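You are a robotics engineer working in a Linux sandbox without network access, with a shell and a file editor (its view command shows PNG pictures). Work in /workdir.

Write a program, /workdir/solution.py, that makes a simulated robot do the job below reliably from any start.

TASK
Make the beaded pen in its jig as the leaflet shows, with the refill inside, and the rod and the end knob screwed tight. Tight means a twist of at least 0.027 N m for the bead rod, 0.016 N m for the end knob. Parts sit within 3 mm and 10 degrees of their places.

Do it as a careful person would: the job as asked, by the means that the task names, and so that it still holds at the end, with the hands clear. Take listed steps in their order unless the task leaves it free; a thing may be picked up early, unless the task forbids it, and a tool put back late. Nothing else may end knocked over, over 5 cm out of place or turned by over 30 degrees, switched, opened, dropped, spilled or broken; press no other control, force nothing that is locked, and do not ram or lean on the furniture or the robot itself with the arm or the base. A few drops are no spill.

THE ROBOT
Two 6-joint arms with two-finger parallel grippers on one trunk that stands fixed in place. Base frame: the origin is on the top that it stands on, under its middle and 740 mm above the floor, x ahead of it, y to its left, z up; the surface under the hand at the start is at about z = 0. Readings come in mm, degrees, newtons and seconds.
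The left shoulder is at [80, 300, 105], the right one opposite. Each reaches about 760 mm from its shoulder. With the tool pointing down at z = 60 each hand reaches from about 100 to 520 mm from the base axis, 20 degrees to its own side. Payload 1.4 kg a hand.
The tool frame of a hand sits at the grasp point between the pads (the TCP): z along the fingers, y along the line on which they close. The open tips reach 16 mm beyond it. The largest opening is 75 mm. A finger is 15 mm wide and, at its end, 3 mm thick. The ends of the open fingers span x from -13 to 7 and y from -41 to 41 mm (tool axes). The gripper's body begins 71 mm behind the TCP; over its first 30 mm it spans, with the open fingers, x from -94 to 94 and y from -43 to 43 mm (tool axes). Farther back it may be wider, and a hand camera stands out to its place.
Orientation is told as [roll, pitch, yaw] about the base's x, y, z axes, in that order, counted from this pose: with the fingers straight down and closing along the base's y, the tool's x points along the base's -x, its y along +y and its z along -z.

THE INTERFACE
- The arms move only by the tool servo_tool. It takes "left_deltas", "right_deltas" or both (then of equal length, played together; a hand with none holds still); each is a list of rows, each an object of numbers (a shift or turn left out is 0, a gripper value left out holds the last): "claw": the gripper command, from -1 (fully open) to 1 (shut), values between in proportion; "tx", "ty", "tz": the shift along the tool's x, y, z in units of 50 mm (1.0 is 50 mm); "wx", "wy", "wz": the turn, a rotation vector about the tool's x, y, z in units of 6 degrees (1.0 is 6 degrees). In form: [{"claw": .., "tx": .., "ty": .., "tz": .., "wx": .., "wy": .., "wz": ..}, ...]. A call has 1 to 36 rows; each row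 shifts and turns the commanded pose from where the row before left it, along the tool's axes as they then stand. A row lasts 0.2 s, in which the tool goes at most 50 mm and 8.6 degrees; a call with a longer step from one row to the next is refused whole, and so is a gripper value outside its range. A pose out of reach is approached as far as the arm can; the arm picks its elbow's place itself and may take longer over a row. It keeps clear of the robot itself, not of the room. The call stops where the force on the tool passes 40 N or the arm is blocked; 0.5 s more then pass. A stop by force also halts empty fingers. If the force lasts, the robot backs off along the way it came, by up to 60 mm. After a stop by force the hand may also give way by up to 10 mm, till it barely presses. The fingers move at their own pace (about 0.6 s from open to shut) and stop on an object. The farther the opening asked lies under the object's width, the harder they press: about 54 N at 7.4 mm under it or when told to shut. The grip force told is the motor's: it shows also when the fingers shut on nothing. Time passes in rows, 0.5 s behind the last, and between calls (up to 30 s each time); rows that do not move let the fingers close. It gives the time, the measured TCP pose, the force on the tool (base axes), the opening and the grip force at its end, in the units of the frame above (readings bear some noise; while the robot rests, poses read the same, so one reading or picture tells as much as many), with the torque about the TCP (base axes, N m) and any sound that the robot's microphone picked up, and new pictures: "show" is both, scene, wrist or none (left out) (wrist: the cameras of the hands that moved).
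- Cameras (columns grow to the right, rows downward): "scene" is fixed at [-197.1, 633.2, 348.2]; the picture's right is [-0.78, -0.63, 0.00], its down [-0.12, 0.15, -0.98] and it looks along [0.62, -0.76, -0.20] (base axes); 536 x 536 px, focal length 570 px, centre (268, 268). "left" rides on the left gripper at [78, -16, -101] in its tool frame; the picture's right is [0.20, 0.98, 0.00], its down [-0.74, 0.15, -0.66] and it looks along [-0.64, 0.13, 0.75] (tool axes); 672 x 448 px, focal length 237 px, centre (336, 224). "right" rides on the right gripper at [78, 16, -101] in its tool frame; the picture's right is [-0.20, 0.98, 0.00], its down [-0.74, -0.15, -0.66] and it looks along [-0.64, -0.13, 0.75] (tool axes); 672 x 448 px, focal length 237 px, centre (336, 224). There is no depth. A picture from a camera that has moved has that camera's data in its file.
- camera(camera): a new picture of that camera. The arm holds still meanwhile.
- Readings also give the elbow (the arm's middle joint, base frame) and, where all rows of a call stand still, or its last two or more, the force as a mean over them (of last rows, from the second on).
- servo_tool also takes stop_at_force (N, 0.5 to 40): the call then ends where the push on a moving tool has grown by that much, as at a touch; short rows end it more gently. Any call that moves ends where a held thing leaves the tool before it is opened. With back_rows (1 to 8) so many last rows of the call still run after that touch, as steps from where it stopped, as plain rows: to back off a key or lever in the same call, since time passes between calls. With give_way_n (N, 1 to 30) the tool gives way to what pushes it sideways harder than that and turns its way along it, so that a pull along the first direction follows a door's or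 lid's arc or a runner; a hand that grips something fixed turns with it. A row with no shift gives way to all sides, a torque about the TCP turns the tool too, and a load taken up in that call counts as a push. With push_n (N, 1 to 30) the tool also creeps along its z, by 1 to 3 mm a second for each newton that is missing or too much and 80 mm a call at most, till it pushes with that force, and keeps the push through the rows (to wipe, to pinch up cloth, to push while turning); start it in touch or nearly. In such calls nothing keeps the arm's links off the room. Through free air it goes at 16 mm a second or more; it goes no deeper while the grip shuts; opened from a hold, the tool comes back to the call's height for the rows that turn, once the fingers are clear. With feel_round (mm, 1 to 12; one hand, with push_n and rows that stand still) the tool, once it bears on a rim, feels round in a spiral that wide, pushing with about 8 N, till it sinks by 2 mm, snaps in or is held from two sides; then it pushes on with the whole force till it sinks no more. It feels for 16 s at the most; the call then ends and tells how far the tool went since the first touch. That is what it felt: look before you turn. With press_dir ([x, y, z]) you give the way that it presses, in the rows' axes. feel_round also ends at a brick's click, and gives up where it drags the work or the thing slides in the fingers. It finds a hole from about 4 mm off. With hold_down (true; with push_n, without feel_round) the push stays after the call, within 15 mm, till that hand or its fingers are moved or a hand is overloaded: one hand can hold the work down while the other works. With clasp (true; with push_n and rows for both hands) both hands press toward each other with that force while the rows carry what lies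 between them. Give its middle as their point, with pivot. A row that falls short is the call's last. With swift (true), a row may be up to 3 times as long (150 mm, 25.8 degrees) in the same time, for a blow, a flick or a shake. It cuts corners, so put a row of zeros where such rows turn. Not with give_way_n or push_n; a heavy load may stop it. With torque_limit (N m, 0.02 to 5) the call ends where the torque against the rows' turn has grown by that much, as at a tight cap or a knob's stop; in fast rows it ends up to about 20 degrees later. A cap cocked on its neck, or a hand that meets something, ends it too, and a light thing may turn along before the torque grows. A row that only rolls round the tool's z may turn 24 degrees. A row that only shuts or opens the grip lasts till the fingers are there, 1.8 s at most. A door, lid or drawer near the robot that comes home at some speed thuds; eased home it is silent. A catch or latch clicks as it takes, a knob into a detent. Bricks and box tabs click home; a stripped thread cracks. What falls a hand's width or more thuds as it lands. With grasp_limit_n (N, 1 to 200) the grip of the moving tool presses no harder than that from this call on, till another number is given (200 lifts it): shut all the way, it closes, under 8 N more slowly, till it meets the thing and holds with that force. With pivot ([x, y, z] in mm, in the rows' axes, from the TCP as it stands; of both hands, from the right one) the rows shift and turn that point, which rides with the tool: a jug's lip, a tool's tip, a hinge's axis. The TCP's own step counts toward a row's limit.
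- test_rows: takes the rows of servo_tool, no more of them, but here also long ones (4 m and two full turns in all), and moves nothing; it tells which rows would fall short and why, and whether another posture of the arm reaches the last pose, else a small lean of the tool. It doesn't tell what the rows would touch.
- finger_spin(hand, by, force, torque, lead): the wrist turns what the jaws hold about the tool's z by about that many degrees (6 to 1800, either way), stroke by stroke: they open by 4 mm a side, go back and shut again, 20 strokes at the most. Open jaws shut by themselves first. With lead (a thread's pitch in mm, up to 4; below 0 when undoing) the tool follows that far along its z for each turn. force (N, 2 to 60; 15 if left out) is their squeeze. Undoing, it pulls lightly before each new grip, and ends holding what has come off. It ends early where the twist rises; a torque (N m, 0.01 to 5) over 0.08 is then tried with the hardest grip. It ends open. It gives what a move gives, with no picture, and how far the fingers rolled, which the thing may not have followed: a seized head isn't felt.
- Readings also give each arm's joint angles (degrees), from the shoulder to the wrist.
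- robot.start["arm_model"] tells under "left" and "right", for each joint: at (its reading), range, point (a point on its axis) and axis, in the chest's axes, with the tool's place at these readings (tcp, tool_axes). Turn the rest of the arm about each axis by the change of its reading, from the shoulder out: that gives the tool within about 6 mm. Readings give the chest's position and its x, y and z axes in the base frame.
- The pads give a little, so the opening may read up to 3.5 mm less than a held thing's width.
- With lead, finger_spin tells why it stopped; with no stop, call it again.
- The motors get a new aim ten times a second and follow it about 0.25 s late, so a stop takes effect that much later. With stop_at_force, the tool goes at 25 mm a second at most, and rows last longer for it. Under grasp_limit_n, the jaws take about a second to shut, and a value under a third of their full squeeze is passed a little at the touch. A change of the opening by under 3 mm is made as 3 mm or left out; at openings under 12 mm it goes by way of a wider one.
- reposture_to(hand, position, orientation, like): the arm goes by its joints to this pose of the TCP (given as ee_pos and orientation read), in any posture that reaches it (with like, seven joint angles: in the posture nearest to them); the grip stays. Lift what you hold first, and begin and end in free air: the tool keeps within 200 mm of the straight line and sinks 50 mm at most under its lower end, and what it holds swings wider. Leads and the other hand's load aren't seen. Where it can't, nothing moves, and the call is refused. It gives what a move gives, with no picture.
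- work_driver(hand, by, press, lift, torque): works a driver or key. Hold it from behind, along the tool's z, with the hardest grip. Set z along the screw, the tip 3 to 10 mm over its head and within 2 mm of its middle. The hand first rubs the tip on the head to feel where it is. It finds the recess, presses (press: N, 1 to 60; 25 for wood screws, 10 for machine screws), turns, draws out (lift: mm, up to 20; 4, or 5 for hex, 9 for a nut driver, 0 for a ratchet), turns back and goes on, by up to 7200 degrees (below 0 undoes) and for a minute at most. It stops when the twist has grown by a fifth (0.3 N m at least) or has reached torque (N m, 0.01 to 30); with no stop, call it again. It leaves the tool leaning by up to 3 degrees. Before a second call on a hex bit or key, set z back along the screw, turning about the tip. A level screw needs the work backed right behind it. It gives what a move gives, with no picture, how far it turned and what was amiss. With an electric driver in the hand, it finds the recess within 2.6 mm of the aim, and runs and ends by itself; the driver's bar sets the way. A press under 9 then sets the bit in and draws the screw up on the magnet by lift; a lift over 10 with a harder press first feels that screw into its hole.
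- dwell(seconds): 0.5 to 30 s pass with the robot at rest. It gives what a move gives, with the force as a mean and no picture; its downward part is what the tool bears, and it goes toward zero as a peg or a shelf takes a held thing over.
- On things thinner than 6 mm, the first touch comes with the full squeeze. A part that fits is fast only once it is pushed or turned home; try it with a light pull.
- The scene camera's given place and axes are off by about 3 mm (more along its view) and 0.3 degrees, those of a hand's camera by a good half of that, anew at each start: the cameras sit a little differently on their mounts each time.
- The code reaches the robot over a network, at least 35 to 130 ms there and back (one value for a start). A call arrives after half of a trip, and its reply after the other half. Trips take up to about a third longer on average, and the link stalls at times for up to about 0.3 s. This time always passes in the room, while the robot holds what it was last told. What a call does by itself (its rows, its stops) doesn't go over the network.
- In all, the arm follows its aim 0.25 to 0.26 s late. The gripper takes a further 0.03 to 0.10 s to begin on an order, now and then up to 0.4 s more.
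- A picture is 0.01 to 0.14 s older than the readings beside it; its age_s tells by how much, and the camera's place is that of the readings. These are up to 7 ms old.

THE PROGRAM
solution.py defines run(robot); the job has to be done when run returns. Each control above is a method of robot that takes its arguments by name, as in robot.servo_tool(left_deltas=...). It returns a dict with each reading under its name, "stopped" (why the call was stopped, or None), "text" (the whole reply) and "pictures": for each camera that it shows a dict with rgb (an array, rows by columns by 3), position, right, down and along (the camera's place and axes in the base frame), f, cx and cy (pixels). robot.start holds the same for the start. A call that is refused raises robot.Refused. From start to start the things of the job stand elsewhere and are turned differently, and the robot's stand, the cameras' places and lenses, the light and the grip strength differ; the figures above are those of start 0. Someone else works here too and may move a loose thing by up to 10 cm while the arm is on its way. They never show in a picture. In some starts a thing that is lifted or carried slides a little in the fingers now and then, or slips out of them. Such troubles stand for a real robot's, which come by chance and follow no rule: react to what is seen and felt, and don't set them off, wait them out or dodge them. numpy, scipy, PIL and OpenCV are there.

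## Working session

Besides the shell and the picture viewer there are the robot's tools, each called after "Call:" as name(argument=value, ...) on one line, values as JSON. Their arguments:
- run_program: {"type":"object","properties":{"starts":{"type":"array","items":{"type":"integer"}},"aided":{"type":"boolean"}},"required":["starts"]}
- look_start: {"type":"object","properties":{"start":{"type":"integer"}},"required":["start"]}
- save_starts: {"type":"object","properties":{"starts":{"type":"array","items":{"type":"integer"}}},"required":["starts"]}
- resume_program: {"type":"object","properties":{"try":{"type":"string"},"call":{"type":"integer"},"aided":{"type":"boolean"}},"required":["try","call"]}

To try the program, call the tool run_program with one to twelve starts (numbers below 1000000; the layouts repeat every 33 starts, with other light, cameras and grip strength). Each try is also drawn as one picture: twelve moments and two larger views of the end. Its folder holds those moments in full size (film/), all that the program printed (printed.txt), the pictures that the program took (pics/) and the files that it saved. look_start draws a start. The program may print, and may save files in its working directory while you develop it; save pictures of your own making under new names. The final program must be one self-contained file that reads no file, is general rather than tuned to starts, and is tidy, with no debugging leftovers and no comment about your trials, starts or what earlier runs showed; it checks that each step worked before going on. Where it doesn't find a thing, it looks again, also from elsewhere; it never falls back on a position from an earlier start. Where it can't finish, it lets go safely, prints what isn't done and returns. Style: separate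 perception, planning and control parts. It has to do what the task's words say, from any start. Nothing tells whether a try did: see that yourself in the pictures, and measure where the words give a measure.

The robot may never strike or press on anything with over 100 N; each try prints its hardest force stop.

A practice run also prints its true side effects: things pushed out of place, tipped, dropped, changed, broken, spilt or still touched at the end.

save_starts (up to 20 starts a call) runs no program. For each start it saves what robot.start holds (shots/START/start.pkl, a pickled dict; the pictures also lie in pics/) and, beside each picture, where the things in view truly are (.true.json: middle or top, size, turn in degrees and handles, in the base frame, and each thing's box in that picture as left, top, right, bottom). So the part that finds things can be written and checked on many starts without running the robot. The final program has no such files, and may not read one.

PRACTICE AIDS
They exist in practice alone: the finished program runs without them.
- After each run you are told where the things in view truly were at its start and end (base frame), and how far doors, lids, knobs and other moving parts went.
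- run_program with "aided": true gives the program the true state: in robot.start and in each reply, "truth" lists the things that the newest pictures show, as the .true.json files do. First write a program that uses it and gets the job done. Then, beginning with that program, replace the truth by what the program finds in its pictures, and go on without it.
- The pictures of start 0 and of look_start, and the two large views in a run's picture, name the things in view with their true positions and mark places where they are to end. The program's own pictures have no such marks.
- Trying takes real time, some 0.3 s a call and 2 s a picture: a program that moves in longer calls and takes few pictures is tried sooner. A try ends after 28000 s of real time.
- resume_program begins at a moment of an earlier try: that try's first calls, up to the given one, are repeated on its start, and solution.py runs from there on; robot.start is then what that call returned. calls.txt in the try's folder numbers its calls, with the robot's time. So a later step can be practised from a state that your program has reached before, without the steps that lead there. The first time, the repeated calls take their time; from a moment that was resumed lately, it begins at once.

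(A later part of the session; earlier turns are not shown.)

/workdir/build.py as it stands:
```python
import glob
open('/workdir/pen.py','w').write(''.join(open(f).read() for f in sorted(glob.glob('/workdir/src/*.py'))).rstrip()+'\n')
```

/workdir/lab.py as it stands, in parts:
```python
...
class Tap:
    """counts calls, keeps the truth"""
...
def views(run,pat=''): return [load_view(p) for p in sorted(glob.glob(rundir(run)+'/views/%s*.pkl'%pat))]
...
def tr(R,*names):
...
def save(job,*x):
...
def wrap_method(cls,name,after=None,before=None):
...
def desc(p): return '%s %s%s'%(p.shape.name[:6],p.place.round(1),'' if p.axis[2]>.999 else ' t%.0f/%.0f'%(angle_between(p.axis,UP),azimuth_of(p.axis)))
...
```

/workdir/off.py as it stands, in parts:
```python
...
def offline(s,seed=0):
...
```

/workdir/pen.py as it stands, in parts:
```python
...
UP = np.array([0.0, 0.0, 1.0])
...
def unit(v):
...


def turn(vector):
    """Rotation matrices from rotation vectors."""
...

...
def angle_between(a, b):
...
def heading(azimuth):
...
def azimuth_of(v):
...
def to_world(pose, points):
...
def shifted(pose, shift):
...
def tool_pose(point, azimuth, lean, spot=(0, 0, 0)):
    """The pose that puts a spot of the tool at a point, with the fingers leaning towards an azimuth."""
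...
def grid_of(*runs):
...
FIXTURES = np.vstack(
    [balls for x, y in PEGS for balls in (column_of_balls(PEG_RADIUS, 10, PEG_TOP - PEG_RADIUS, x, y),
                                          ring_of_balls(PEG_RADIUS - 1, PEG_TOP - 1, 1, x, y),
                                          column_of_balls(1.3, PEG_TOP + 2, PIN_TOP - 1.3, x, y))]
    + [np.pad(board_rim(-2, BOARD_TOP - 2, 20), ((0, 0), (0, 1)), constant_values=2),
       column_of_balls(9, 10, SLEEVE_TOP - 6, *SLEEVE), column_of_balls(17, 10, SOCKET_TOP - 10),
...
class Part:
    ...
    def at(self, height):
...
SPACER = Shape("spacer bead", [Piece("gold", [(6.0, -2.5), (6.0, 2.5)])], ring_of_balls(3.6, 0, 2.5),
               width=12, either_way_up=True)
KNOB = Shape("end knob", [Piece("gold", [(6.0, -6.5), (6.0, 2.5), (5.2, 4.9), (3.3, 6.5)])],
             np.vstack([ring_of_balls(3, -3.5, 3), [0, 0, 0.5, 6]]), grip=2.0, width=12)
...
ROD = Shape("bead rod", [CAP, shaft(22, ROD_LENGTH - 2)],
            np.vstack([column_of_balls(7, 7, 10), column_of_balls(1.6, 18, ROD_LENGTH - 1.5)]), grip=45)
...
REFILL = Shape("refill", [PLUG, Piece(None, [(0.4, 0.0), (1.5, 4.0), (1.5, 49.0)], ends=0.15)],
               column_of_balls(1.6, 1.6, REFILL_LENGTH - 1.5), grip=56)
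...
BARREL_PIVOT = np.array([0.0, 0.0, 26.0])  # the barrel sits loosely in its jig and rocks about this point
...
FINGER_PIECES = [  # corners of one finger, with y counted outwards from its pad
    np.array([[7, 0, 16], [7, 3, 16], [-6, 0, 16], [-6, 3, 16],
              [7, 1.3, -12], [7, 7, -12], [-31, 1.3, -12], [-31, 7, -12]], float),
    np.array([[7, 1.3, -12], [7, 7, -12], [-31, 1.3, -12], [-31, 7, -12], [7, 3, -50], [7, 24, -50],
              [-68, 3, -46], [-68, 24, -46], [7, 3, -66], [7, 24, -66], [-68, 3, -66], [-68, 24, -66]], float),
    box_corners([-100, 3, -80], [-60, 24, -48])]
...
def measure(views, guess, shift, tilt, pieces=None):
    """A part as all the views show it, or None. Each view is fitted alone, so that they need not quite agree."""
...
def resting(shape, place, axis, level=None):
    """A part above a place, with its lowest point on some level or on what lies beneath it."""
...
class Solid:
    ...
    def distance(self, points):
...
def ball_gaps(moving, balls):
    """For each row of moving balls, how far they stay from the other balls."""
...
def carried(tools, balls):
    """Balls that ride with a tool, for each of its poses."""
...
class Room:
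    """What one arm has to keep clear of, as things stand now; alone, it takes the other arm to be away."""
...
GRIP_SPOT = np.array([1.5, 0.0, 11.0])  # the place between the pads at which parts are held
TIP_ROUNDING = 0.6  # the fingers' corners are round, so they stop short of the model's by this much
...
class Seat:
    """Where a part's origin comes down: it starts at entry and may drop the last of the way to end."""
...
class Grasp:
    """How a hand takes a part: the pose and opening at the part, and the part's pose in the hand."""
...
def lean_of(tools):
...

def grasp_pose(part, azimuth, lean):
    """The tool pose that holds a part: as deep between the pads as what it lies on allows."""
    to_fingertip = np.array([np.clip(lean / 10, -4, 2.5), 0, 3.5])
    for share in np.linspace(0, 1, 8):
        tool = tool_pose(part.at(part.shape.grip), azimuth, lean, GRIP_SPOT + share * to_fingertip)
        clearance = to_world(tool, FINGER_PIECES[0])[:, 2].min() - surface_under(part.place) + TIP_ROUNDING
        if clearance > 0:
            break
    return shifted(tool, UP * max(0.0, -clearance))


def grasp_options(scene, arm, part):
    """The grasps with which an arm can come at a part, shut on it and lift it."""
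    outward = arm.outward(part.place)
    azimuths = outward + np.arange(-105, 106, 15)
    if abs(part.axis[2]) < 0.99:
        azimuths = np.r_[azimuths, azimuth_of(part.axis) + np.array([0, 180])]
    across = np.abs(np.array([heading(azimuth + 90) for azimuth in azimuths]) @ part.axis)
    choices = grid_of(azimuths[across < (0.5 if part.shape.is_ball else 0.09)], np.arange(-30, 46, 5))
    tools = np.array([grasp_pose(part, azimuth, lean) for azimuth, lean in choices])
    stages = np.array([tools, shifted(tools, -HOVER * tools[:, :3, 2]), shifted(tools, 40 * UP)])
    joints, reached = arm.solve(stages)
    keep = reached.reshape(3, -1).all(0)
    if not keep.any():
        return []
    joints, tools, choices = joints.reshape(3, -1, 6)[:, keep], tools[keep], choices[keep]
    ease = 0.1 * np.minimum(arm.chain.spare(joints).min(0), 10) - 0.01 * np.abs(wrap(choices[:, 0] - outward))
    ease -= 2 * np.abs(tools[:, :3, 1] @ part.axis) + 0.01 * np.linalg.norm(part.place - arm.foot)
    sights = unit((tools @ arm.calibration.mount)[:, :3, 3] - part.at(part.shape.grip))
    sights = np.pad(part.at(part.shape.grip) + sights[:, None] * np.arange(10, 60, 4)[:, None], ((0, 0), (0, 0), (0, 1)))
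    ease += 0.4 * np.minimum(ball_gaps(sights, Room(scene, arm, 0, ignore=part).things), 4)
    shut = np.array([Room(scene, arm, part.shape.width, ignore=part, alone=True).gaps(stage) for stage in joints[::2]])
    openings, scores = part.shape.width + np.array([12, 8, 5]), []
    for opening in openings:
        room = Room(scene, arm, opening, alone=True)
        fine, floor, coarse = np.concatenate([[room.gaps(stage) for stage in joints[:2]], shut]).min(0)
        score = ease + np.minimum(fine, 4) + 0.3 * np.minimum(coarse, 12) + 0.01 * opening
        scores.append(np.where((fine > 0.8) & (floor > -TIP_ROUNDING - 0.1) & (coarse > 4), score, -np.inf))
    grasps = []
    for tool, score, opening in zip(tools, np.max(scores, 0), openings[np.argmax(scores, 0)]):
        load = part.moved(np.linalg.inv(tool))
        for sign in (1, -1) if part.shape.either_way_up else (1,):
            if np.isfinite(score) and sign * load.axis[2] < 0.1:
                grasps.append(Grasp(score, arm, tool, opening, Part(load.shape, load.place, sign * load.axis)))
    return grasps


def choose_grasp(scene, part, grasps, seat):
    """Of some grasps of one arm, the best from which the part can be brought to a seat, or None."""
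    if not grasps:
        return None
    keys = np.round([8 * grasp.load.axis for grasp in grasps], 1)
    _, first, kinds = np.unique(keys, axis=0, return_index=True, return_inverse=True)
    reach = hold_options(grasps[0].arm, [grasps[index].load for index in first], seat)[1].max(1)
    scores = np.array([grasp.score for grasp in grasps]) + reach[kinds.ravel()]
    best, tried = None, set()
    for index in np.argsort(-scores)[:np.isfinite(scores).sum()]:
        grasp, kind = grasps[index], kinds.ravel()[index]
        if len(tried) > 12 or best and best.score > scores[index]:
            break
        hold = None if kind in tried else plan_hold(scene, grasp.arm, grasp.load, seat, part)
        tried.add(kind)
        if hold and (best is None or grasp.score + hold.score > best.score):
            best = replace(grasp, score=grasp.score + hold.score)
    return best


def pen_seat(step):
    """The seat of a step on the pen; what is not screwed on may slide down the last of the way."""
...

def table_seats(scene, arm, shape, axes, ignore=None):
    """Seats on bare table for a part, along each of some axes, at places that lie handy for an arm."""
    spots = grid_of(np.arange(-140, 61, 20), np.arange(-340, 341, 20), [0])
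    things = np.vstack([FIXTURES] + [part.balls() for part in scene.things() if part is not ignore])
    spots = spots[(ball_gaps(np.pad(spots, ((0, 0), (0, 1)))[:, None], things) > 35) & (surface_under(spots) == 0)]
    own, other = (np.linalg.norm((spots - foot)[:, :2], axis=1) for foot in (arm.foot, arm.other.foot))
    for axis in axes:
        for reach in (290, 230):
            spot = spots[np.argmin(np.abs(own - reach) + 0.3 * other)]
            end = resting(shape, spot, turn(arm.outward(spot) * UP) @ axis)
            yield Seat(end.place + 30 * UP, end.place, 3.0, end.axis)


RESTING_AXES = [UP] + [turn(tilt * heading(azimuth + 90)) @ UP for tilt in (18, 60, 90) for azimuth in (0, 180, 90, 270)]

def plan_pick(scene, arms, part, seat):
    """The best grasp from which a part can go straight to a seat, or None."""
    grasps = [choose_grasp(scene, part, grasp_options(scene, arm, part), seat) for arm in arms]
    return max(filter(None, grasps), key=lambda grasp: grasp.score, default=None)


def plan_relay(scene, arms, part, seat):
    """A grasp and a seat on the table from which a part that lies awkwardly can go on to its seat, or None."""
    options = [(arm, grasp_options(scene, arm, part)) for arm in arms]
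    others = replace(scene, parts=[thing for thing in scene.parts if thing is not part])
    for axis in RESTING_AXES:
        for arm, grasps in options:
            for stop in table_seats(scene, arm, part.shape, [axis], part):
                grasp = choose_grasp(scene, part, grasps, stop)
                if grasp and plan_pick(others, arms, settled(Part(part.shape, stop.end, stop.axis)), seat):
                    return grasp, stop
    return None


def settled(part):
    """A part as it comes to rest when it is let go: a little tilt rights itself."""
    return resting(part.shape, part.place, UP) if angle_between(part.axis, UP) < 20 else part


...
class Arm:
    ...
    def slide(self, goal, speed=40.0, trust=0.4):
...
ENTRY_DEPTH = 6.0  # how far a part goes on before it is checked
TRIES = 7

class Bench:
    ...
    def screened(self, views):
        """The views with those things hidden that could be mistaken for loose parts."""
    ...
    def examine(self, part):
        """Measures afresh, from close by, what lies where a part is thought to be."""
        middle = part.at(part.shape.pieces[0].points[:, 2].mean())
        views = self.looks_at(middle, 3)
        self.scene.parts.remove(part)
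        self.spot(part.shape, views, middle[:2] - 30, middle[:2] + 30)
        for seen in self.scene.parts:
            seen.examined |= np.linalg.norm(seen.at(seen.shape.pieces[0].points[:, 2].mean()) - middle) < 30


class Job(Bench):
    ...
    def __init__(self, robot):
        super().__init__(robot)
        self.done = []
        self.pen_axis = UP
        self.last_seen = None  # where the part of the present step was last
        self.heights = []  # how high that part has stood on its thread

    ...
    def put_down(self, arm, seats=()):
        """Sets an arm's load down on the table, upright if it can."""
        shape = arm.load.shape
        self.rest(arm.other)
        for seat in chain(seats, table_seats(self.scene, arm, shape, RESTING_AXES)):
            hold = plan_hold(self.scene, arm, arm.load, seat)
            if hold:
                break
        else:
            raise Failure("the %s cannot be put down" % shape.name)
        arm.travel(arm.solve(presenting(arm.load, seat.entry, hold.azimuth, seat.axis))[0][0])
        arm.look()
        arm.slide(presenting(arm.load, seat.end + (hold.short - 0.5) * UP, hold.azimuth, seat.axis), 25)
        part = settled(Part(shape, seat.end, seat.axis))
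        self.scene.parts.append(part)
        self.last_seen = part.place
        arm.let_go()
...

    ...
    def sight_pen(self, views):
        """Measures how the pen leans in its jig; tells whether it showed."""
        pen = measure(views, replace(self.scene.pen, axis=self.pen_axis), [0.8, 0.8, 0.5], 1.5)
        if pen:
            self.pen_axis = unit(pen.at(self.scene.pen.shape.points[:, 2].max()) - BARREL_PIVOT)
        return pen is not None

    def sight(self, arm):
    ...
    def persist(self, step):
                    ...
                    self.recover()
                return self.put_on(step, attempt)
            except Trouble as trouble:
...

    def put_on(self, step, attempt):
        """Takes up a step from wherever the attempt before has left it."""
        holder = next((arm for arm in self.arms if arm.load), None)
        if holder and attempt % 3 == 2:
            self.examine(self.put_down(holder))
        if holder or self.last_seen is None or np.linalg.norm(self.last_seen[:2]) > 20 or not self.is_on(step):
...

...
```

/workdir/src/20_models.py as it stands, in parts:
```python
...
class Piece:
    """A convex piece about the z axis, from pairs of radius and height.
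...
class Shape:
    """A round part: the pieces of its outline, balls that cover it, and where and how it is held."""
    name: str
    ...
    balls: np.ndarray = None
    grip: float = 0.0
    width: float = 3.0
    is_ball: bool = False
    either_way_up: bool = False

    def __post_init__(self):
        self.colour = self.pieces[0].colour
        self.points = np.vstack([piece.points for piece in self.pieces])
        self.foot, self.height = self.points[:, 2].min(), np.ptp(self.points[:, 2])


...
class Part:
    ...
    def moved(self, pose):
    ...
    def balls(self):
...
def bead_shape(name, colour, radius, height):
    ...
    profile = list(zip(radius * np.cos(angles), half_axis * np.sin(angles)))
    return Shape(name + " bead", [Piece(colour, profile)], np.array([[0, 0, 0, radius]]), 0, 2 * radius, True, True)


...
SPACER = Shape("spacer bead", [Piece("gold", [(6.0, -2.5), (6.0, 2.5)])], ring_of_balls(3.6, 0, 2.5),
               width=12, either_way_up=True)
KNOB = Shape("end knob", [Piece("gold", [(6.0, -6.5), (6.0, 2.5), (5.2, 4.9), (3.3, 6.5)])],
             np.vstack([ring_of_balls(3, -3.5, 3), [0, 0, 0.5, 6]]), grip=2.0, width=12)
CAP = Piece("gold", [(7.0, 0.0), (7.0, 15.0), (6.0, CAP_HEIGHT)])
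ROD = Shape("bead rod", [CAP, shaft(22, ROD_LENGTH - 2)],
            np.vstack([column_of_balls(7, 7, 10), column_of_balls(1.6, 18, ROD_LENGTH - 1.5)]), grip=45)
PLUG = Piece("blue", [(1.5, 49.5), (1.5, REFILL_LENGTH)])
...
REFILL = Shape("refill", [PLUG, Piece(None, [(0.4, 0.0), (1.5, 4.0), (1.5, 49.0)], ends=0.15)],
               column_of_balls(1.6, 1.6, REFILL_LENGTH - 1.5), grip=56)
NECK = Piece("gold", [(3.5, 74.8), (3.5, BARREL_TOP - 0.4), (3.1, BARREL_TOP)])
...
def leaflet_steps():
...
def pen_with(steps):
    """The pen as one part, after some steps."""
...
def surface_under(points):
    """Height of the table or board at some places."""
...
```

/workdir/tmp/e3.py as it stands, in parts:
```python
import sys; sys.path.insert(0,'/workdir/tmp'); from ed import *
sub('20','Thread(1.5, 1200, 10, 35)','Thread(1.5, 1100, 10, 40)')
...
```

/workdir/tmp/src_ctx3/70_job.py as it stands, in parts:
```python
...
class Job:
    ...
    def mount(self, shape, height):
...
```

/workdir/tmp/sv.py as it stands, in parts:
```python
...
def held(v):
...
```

```bash
cd /workdir && cat > tmp/e4.py <<'EOF'
import sys; sys.path.insert(0,'/workdir/tmp'); from ed import *
sub('20','''    """A round part: the pieces of its outline, balls that cover it, and where and how it is held."""''',
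'''    """A round part: the pieces of its outline, balls that cover it, where it is held, and at what tilts it rests."""''')
sub('20','''    grip: float = 0.0
    width: float = 3.0
''','''    grips: tuple = (0.0,)
    width: float = 3.0
    tilts: tuple = (0, 90)
''')
sub('20','''        self.colour = self.pieces[0].colour
''','''        self.colour, self.grip = self.pieces[0].colour, self.grips[0]
''')
sub('20','''    return Shape(name + " bead", [Piece(colour, profile)], np.array([[0, 0, 0, radius]]), 0, 2 * radius, True, True)''',
'''    return Shape(name + " bead", [Piece(colour, profile)], np.array([[0, 0, 0, radius]]),
                 width=2 * radius, tilts=(0, 18, 60, 90), is_ball=True, either_way_up=True)''')
sub('20','''width=12, either_way_up=True)''','''width=12, tilts=(0, 18, 40, 90), either_way_up=True)''')
sub('20','grip=2.0, width=12)','grips=(2.0,), width=12)')
sub('20',''']), grip=45)''',''']),
            grips=(45, 30, 65, 85))''')
sub('20','grip=56)','grips=(56, 44, 32, 20), tilts=(90,))')
cut('55','def grasp_pose','    stages =','''def grasp_pose(point, azimuth, lean):
    """The tool pose that holds a point of a part: as deep between the pads as what it lies on allows."""
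    to_fingertip = np.array([np.clip(lean / 10, -4, 2.5), 0, 3.5])
    for share in np.linspace(0, 1, 8):
        tool = tool_pose(point, azimuth, lean, GRIP_SPOT + share * to_fingertip)
        clearance = to_world(tool, FINGER_PIECES[0])[:, 2].min() - surface_under(point) + TIP_ROUNDING
        if clearance > 0:
            break
    return shifted(tool, UP * max(0.0, -clearance))


def grasp_options(scene, arm, part):
    """The grasps with which an arm can come at a part, shut on it and lift it."""
    outward = arm.outward(part.place)
    azimuths, heights = outward + np.arange(-105, 106, 15), [part.shape.grip]
    if abs(part.axis[2]) < 0.99:
        azimuths, heights = np.r_[azimuths, azimuth_of(part.axis) + np.array([0, 180])], part.shape.grips
    across = np.abs(np.array([heading(azimuth + 90) for azimuth in azimuths]) @ part.axis)
    choices = grid_of(azimuths[across < (0.5 if part.shape.is_ball else 0.09)], np.arange(-30, 46, 5), heights)
    tools = np.array([grasp_pose(part.at(height), azimuth, lean) for azimuth, lean, height in choices])
''')
sub('55','''    sights = unit((tools @ arm.calibration.mount)[:, :3, 3] - part.at(part.shape.grip))
    sights = np.pad(part.at(part.shape.grip) + sights[:, None] * np.arange(10, 60, 4)[:, None], ((0, 0), (0, 0), (0, 1)))
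    ease += 0.4 * np.minimum(ball_gaps(sights, Room(scene, arm, 0, ignore=part).things), 4)
''','''    ease -= 0.04 * np.abs(choices[:, 2] - part.shape.grip)
    sights = np.c_[GRIP_SPOT + np.outer(np.arange(10, 60, 4), unit(arm.calibration.mount[:3, 3] - GRIP_SPOT)), np.zeros(13)]
    ease += 0.4 * np.minimum(ball_gaps(carried(tools, sights), Room(scene, arm, 0, ignore=part).things), 4)
''')
cut('55','''    grasps = []
    for tool, score''','def choose_grasp','''    grasps = []
    for tool, score, opening in zip(tools, np.max(scores, 0), openings[np.argmax(scores, 0)]):
        load = part.moved(np.linalg.inv(tool))
        for sign in (1, -1) if part.shape.either_way_up else (1,):
            if np.isfinite(score) and (sign * load.axis[2] < 0.1 or not part.shape.either_way_up):
                grasps.append(Grasp(score, arm, tool, opening, replace(load, axis=sign * load.axis)))
    return grasps


''')
sub('55','keys = np.round([8 * grasp.load.axis for grasp in grasps], 1)','keys = np.round([np.r_[80 * grasp.load.axis, grasp.load.place / 10] for grasp in grasps])')
cut('55','def table_seats','def plan_pick','''def table_seats(scene, arm, shape, tilts, ignore=None):
    """Seats on bare table for a part at each of some tilts, at places that lie handy for an arm."""
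    spots = grid_of(np.arange(-160, 81, 20), np.arange(-340, 341, 20), [0])
    things = np.vstack([FIXTURES] + [part.balls() for part in scene.things() if part is not ignore])
    gaps = ball_gaps(np.pad(spots, ((0, 0), (0, 1)))[:, None], things) * (surface_under(spots) == 0)
    spots = spots[gaps >= min(30 + shape.height / 2, 0.8 * gaps.max())]
    own, other = (np.linalg.norm((spots - foot)[:, :2], axis=1) for foot in (arm.foot, arm.other.foot))
    for tilt in tilts:
        for azimuth in (0, 180, 90, 270) if tilt else (0,):
            for reach in (290, 230):
                spot = spots[np.argmin(np.abs(own - reach) + 0.3 * other)]
                axis = turn(tilt * heading(arm.outward(spot) + azimuth + 90)) @ UP
                end = resting(shape, spot - (shape.foot + shape.height / 2) * axis, axis, 0.0)
                yield Seat(end.place + 30 * UP, end.place, 3.0, axis)


''')
sub('55','''    for axis in RESTING_AXES:
        for arm, grasps in options:
            for stop in table_seats(scene, arm, part.shape, [axis], part):''','''    for tilt in part.shape.tilts:
        for arm, grasps in options:
            for stop in table_seats(scene, arm, part.shape, [tilt], part):''')
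sub('55','''    return resting(part.shape, part.place, UP) if angle_between(part.axis, UP) < 20 else part''',
'''    return resting(part.shape, part.place, UP) if angle_between(part.axis, UP) < 45 else part''')
sub('70','table_seats(self.scene, arm, shape, RESTING_AXES)','table_seats(self.scene, arm, shape, shape.tilts)')
sub('70','''        pen = measure(views, replace(self.scene.pen, axis=self.pen_axis), [0.8, 0.8, 0.5], 1.5)
        if pen:
            self.pen_axis = unit(pen.at(self.scene.pen.shape.points[:, 2].max()) - BARREL_PIVOT)
        return pen is not None
''','''        for chosen in (views, views[1:], views[:1]):
            pen = chosen and measure(chosen, replace(self.scene.pen, axis=self.pen_axis), [0.8, 0.8, 0.5], 1.5)
            if pen:
                self.pen_axis = unit(pen.at(pen.shape.points[:, 2].max()) - BARREL_PIVOT)
                return True
        return False
''')
sub('70','''        self.heights = []  # how high''','''        self.misses = 0  # how often that part has failed to go on as it is held
        self.heights = []  # how high''')
sub('70','''        self.scene.parts.remove(part)
        arm.slide(shifted(arm.tool, 40 * UP), 50)''','''        self.scene.parts.remove(part)
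        self.misses = 0
        arm.slide(shifted(arm.tool, 40 * UP), 50)''')
sub('70','''        if holder and attempt % 3 == 2:
            self.examine(self.put_down(holder))''','''        self.misses += 1
        if holder and self.misses >= 3:
            self.examine(self.put_down(holder))''')
sub('70','def put_on(self, step, attempt):','def put_on(self, step):')
sub('70','return self.put_on(step, attempt)','return self.put_on(step)')
sub('70','TRIES = 7','TRIES = 10')
EOF
python3 tmp/e4.py && python3 build.py && cat > tmp/p2.py <<'EOF'
"""random lying places for each shape: can it be planned?"""
import sys; sys.path.insert(0,'/workdir')
from off import *
steps=leaflet_steps(); rnd=np.random.default_rng(int(sys.argv[1])); N=int(sys.argv[2]); ks=eval(sys.argv[3])
from collections import Counter
C=Counter()
for i in range(N):
    s=int(rnd.integers(33)); k=int(rnd.choice(ks)); st=steps[k]
    try: job=offline(s)
    except Exception as e: continue
    sc=job.scene; sc.pen=pen_with(steps[:k])
    for q in steps[:k+1]:
        p=next((p for p in sc.parts if p.shape is q.shape),None)
        if p: sc.parts.remove(p)
    sh=st.shape; things=np.vstack([FIXTURES]+[p.balls() for p in sc.things()])
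    for _ in range(1000):
        c=np.r_[rnd.normal([0,30],[70,110]),0]
        tilt=90 if sh in(ROD,REFILL) else rnd.choice([0,0,0,90]) if sh is SPACER else rnd.choice([0,90,90,180]) if sh is KNOB else rnd.choice([0,rnd.uniform(25,90)])
        ax=turn(heading(rnd.uniform(0,360))*tilt)@UP
        p=resting(sh,c-(sh.foot+sh.height/2)*ax*[1,1,0],ax,surface_under(c))
        b=p.balls()
        if ball_gaps(b[None],things)[0]>-.3 and (surface_under(b)<=surface_under(c)).all() and sc.leaflet.distance(b[:,:3]).min()>8 and min(np.linalg.norm((c-a.foot)[:2]) for a in job.arms)>60: break
    sc.parts.append(p); t=time.time(); seat=pen_seat(st)
    g=plan_pick(sc,job.arms,p,seat)
    if g: r='direct'; x='%s lean %.0f hold %.0f'%(g.arm.side[0],lean_of(g.tool),angle_between(g.load.axis,-UP))
    else:
        g=plan_relay(sc,job.arms,p,seat); r='relay' if g else 'NONE'; x='' if not g else 't%.0f'%angle_between(g[1].axis,UP)
        if not g: x='options %s leaflet %.0f'%([len(grasp_options(sc,a,p)) for a in job.arms],sc.leaflet.distance(b[:,:3]).min())
    C[sh.name,r]+=1
    if r!='direct' or len(sys.argv)>4: print(s,desc(p),'mid',c.round(),r,x,'%.1fs'%(time.time()-t),flush=True)
print(sorted(C.items()))
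EOF
(python3 tmp/p2.py 0 50 "[0,1]" v > tmp/o1.txt 2>&1 &  python3 tmp/p2.py 1 70 "[2,3,4,7,8,9,9]" > tmp/o2.txt 2>&1; wait); cat tmp/o1.txt tmp/o2.txt
```

```text
28 bead r [85.7 -2.4  7. ] t90/-113 mid [ 66. -47.   0.] direct r lean 30 hold 60 0.7s
9 bead r [-50.1 -18.6   7. ] t90/-139 mid [-87. -51.   0.] direct l lean 25 hold 65 1.7s
0 bead r [ 20.1 192.9  15. ] t90/-80 mid [ 29. 145.   0.] direct l lean 15 hold 75 0.4s
0 refill [-26.   45.5   1.5] t90/132 mid [-47.  69.   0.] direct l lean 40 hold 50 0.9s
25 refill [-23.6 -83.6   1.5] t90/157 mid [-52. -71.   0.] direct r lean 25 hold 65 1.7s
31 bead r [  60.5 -129.9    7. ] t90/26 mid [ 105. -108.    0.] direct r lean 5 hold 95 0.8s
23 bead r [ 77.4 288.    7. ] t90/-60 mid [102. 246.   0.] direct l lean 10 hold 80 0.6s
12 bead r [  6.3 -83.    7. ] t90/-36 mid [  46. -112.    0.] direct r lean 5 hold 95 2.4s
28 refill [ 38.8 -70.9   1.5] t90/-71 mid [  49. -100.    0.] direct r lean 30 hold 60 2.8s
18 refill [-66.9 194.2   1.5] t90/119 mid [-82. 221.   0.] direct l lean 40 hold 50 1.1s
29 refill [ -7.1 233.2   9.5] t90/-111 mid [-18. 204.   0.] direct l lean 25 hold 65 3.2s
1 refill [-140.5   63.5    1.5] t90/-116 mid [-154.   36.    0.] direct l lean 10 hold 80 3.6s
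13 refill [-42.3 261.4   1.5] t90/-92 mid [-43. 230.   0.] NONE options [0, 0] leaflet 185 1.8s
19 bead r [ 64.7 -13.6   7. ] t90/89 mid [65. 35.  0.] direct l lean 35 hold 55 0.9s
13 bead r [-121.8  136.1    7. ] t90/-49 mid [-89.  99.   0.] direct l lean 10 hold 80 1.3s
4 bead r [-57.3 264.6   7. ] t90/-85 mid [-53. 216.   0.] direct l lean 40 hold 50 0.8s
3 bead r [-69.7 -21.8   7. ] t90/-36 mid [-30. -51.   0.] direct r lean 20 hold 70 1.0s
17 bead r [-75.5 128.7   7. ] t90/-118 mid [-98.  85.   0.] direct l lean 25 hold 65 1.3s
32 refill [-62.2 154.2   1.5] t90/-115 mid [-75. 126.   0.] direct l lean 25 hold 65 1.2s
22 refill [-9.8 43.6  1.5] t90/-177 mid [-41.  42.   0.] direct r lean 40 hold 50 0.9s
4 bead r [ 89.7 -26.8   7. ] t90/-147 mid [ 49. -53.   0.] direct l lean 20 hold 70 2.3s
20 refill [ 65.6 188.4   1.5] t90/-102 mid [ 59. 158.   0.] direct l lean 20 hold 70 3.0s
4 bead r [ -21.6 -128.8    7. ] t90/112 mid [-40. -83.   0.] direct l lean 40 hold 50 1.8s
15 refill [ 83.  154.9   1.5] t90/109 mid [ 73. 184.   0.] direct l lean 40 hold 50 1.4s
7 bead r [58.9 26.6  7. ] t90/56 mid [86. 67.  0.] direct l lean 20 hold 70 1.3s
1 bead r [-169.9  -14.4    7. ] t90/41 mid [-133.   18.    0.] direct r lean 15 hold 75 1.4s
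3 refill [ 9.4 30.1  9.5] t90/163 mid [-20.  39.   0.] direct l lean 45 hold 45 1.2s
20 bead r [ 97.7 183.1   7. ] t90/-133 mid [ 64. 147.   0.] direct l lean 15 hold 75 0.8s
8 bead r [-152.2  144.1    7. ] t90/-1 mid [-103.  143.    0.] direct l lean 15 hold 75 0.6s
18 refill [ -2.4 -46.8   9.5] t90/112 mid [-14. -18.   0.] NONE options [0, 0] leaflet 164 3.3s
23 bead r [104.4  20.2   7. ] t90/98 mid [97. 69.  0.] direct l lean 40 hold 50 0.8s
10 refill [-92.8 180.5   1.5] t90/-88 mid [-92. 150.   0.] direct l lean 20 hold 70 1.5s
17 bead r [  70.6 -131.9    7. ] t90/25 mid [ 115. -111.    0.] relay t90 2.2s
26 refill [-126.   138.1    1.5] t90/-64 mid [-112.  110.    0.] direct l lean 5 hold 85 3.2s
16 refill [-106.7    4.5    1.5] t90/-58 mid [-90. -22.   0.] direct l lean 10 hold 80 1.8s
10 refill [-35.9 113.8   1.5] t90/-44 mid [-14.  92.   0.] direct l lean 0 hold 90 3.0s
19 refill [-37.6 346.6   1.5] t90/138 mid [-61. 367.   0.] direct l lean 40 hold 50 0.7s
32 refill [-73.6  91.7   1.5] t90/24 mid [-45. 105.   0.] direct l lean 10 hold 80 2.5s
3 bead r [-116.7  -31.     7. ] t90/-19 mid [-70. -47.   0.] direct r lean 25 hold 65 2.0s
24 bead r [ 66.6 -88.1   7. ] t90/-24 mid [ 111. -108.    0.] direct r lean 0 hold 90 1.0s
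8 bead r [ -22.3 -292.7    7. ] t90/-157 mid [ -67. -312.    0.] direct r lean 15 hold 75 0.9s
14 bead r [79.7 29.5  7. ] t90/27 mid [123.  52.   0.] relay t90 2.0s
22 bead r [ 12.3 102.3   7. ] t90/26 mid [ 56. 124.   0.] direct l lean 0 hold 90 1.2s
20 bead r [-82.4 245.5   7. ] t90/60 mid [-58. 288.   0.] direct l lean 25 hold 65 0.9s
13 bead r [-74.7  40.9   7. ] t90/-90 mid [-75.  -8.   0.] direct l lean 10 hold 80 1.0s
14 bead r [-17.2 360.4   7. ] t90/-146 mid [-58. 333.   0.] direct l lean 30 hold 60 0.3s
0 refill [ -92.9 -108.3    1.5] t90/91 mid [-94. -77.   0.] direct l lean 40 hold 50 3.2s
16 bead r [-15.1 -79.4   7. ] t90/-139 mid [ -52. -112.    0.] direct r lean 40 hold 50 1.5s
4 bead r [ -5.2 -38.5  15. ] t90/115 mid [-26.   6.   0.] direct l lean 40 hold 50 0.9s
29 refill [   3.5 -118.4    1.5] t90/81 mid [  8. -88.   0.] direct l lean 30 hold 60 1.1s
[(('bead rod', 'direct'), 27), (('bead rod', 'relay'), 2), (('refill', 'NONE'), 2), (('refill', 'direct'), 19)]
15 spacer [57.5 66.3  6. ] t90/22 mid [58. 66.  0.] relay t40 2.2s
31 end kn [-37.6  93.9   6. ] t90/108 mid [-38.  94.   0.] relay t90 1.2s
10 end kn [ -8.6 263.   14. ] t90/-170 mid [ -9. 263.   0.] relay t90 0.5s
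8 purple [ 6.7 33.9 15.7] t35/-155 mid [ 7. 34.  0.] NONE options [0, 0] leaflet 187 4.2s
15 end kn [-31.2 115.3   6. ] t90/-14 mid [-31. 115.   0.] NONE options [0, 0] leaflet 175 0.3s
25 end kn [ 61.9 104.8   6.5] t180/-31 mid [ 62. 105.   0.] relay t0 4.4s
2 spacer [ -7.8 -45.7   6. ] t90/-175 mid [ -8. -46.   0.] NONE options [0, 0] leaflet 215 0.5s
8 spacer [ 2.4 31.5 10.5] mid [ 2. 32.  0.] NONE options [0, 0] leaflet 188 4.9s
27 end kn [ -0.1 129.   14.5] t180/98 mid [ -0. 129.   0.] relay t0 4.8s
32 end kn [-8.8 22.  14. ] t90/47 mid [-9. 22.  0.] NONE options [0, 0] leaflet 139 1.0s
32 spacer [ 44.6 174.9   2.5] mid [ 45. 175.   0.] NONE options [0, 0] leaflet 127 3.4s
4 spacer [  67.4 -268.2   14. ] t90/-10 mid [  67. -268.    0.] NONE options [0, 0] leaflet 71 0.4s
9 end kn [  -1.6 -109.2    6. ] t90/-103 mid [  -2. -109.    0.] relay t90 0.9s
0 end kn [-23.4  36.2  14. ] t90/168 mid [-23.  36.   0.] NONE options [0, 0] leaflet 180 0.3s
14 spacer [ 28.2 -14.   14. ] t90/-146 mid [ 28. -14.   0.] NONE options [0, 0] leaflet 134 0.8s
12 end kn [  18.2 -125.4    6. ] t90/-56 mid [  18. -125.    0.] NONE options [0, 0] leaflet 96 1.6s
11 end kn [-112.4  229.3    6. ] t90/128 mid [-112.  229.    0.] relay t90 1.0s
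13 end kn [31.2  4.8 14.5] t180/27 mid [31.  5.  0.] NONE options [0, 0] leaflet 139 6.8s
15 end kn [ 34.  -70.    6.5] t180/99 mid [ 34. -70.   0.] relay t0 2.5s
32 teal b [-117.5  -29.     8. ] t79/-110 mid [-118.  -29.    0.] NONE options [0, 0] leaflet 230 0.6s
[(('end knob', 'NONE'), 5), (('end knob', 'direct'), 8), (('end knob', 'relay'), 7), (('pink bead', 'direct'), 7), (('purple bead', 'NONE'), 1), (('purple bead', 'direct'), 9), (('spacer bead', 'NONE'), 5), (('spacer bead', 'direct'), 15), (('spacer bead', 'relay'), 1), (('teal bead', 'NONE'), 1), (('teal bead', 'direct'), 11)]
```

```bash
cd /workdir && grep -H -B4 -A3 "left the tool" runs/0[012]*/printed.txt | grep -v "^--" | cut -c1-210 | sed 's/runs.//; s/.printed.txt//' | tail -60; grep -c . runs/027_start1/calls.txt; sed -n 372,384p runs/027_start1/calls.txt | cut -c1-200
```

```text
024_start3-   [359] height 0.04
024_start3-[359] PICK purple [-113.8 -130.     7.4] right 9.9 lean 25 open 28
024_start3-   settle x0 [0.43 0.18 0.17]
024_start3-   grip 14.8 12N [ 1.98  0.01 10.74]
024_start3:   [370 servo_tool] stopped in row 6 (right hand): the held thing left the tool; the commanded pose is now the measured one stopped in row 6 (right hand): the held thing left the too
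024_start3-   [370] right off aim [  6.86 -26.78  42.38 -13.65  10.33  33.59] rows 14 F [-0.9, -0.7, -0.7]
024_start3-Trying again, as the right arm was stopped on its way.
024_start3-[370] RECOVER
029_start4-617 5 7.3 6.5 11.5 0.03 [7.0, 104.0, -137.0, -97.0] [  0.   0. 175.] 0 [  0.01   0.11 175.35]
029_start4-622 6 7.1 9.0 11.5 0.07 [7.0, 105.0, -137.0, -97.0] [  0.   0. 175.] 0 [ -0.01   0.19 175.25]
029_start4-627 8 22.6 7.5 11.2 0.05 [7.0, 105.0, -137.0, -97.0] [  0.   0. 175.] 0 [  0.04   0.16 175.24]
029_start4-632 11 11.3 12.4 11.5 0.04 [7.0, 105.0, -137.0, -97.0] [  0.   0. 175.] 0 [ -0.05   0.07 175.2 ]
029_start4:   [634 servo_tool] stopped in row 17 (left hand): the held thing left the tool; the commanded pose is now the measured one stopped in row 17 (left hand): the held thing left the too
029_start4-   [634] left off aim [ 0.88 -1.85  1.6  -3.52  1.19  5.32] rows 18 F [-0.9, -0.8, -1.2]
029_start4-637 15 18.7 44.1 11.2 0.04 [14.0, 112.0, -130.0, -90.0] [ -1.   4. 175.] 2 [ -1.32   4.23 175.59]
029_start4-642 20 18.1 18.7 11.5 0.08 [7.0, 105.0, -137.0, -97.0] [  0.   0. 175.] 0 [ -0.25  -0.16 175.48]
714
372 584.4 s servo_tool
373 586.4 s servo_tool
374 586.5 s camera
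375 586.7 s camera
376 590.4 s servo_tool
377 593.6 s servo_tool
378 593.8 s camera
379 597.3 s servo_tool
380 597.5 s camera
381 601.8 s servo_tool
382 601.9 s camera
383 605.5 s servo_tool
384 612.6 s servo_tool
```

```bash
cd /workdir && cat > tmp/sol_full.py <<'EOF'
import sys; sys.path.insert(0,'/workdir')
from lab import *
def spot(s,shape,views,low,high):
    pickle.dump((s.screened(views),shape,low,high,s.robot.truth,s.robot.O),open('spot_%d.pkl'%s.robot.n,'wb'))
wrap_method(Bench,'spot',None,spot)
wrap_method(Job,'screw',lambda s,r,st:tr(s.robot,'knob','rod','barrel'))
wrap_method(Job,'relay',None,lambda s,*a:save(s))
wrap_method(Job,'clear_away',None,lambda s,*a:save(s))
def run(robot):
    t=time.time(); pen.run(Tap(robot)); print('real %.0f s'%(time.time()-t))
EOF
cp tmp/sol_full.py solution.py
cat > tmp/s.sh <<'EOF'
#!/bin/bash
# short digest of runs
for d in /workdir/runs/$1*; do echo "== $d"; grep -v "^   settle\|sight inhand\|^   grip\|off aim\|^state\|RECOVER" $d/printed.txt | cut -c1-170 | awk '/ height /{printf " h%s", $3; next} /PICK/{printf "\n%s",$0; next} {printf "\n%s",$0}'; echo; done
EOF
chmod +x tmp/s.sh
```

```text
(no output)
```

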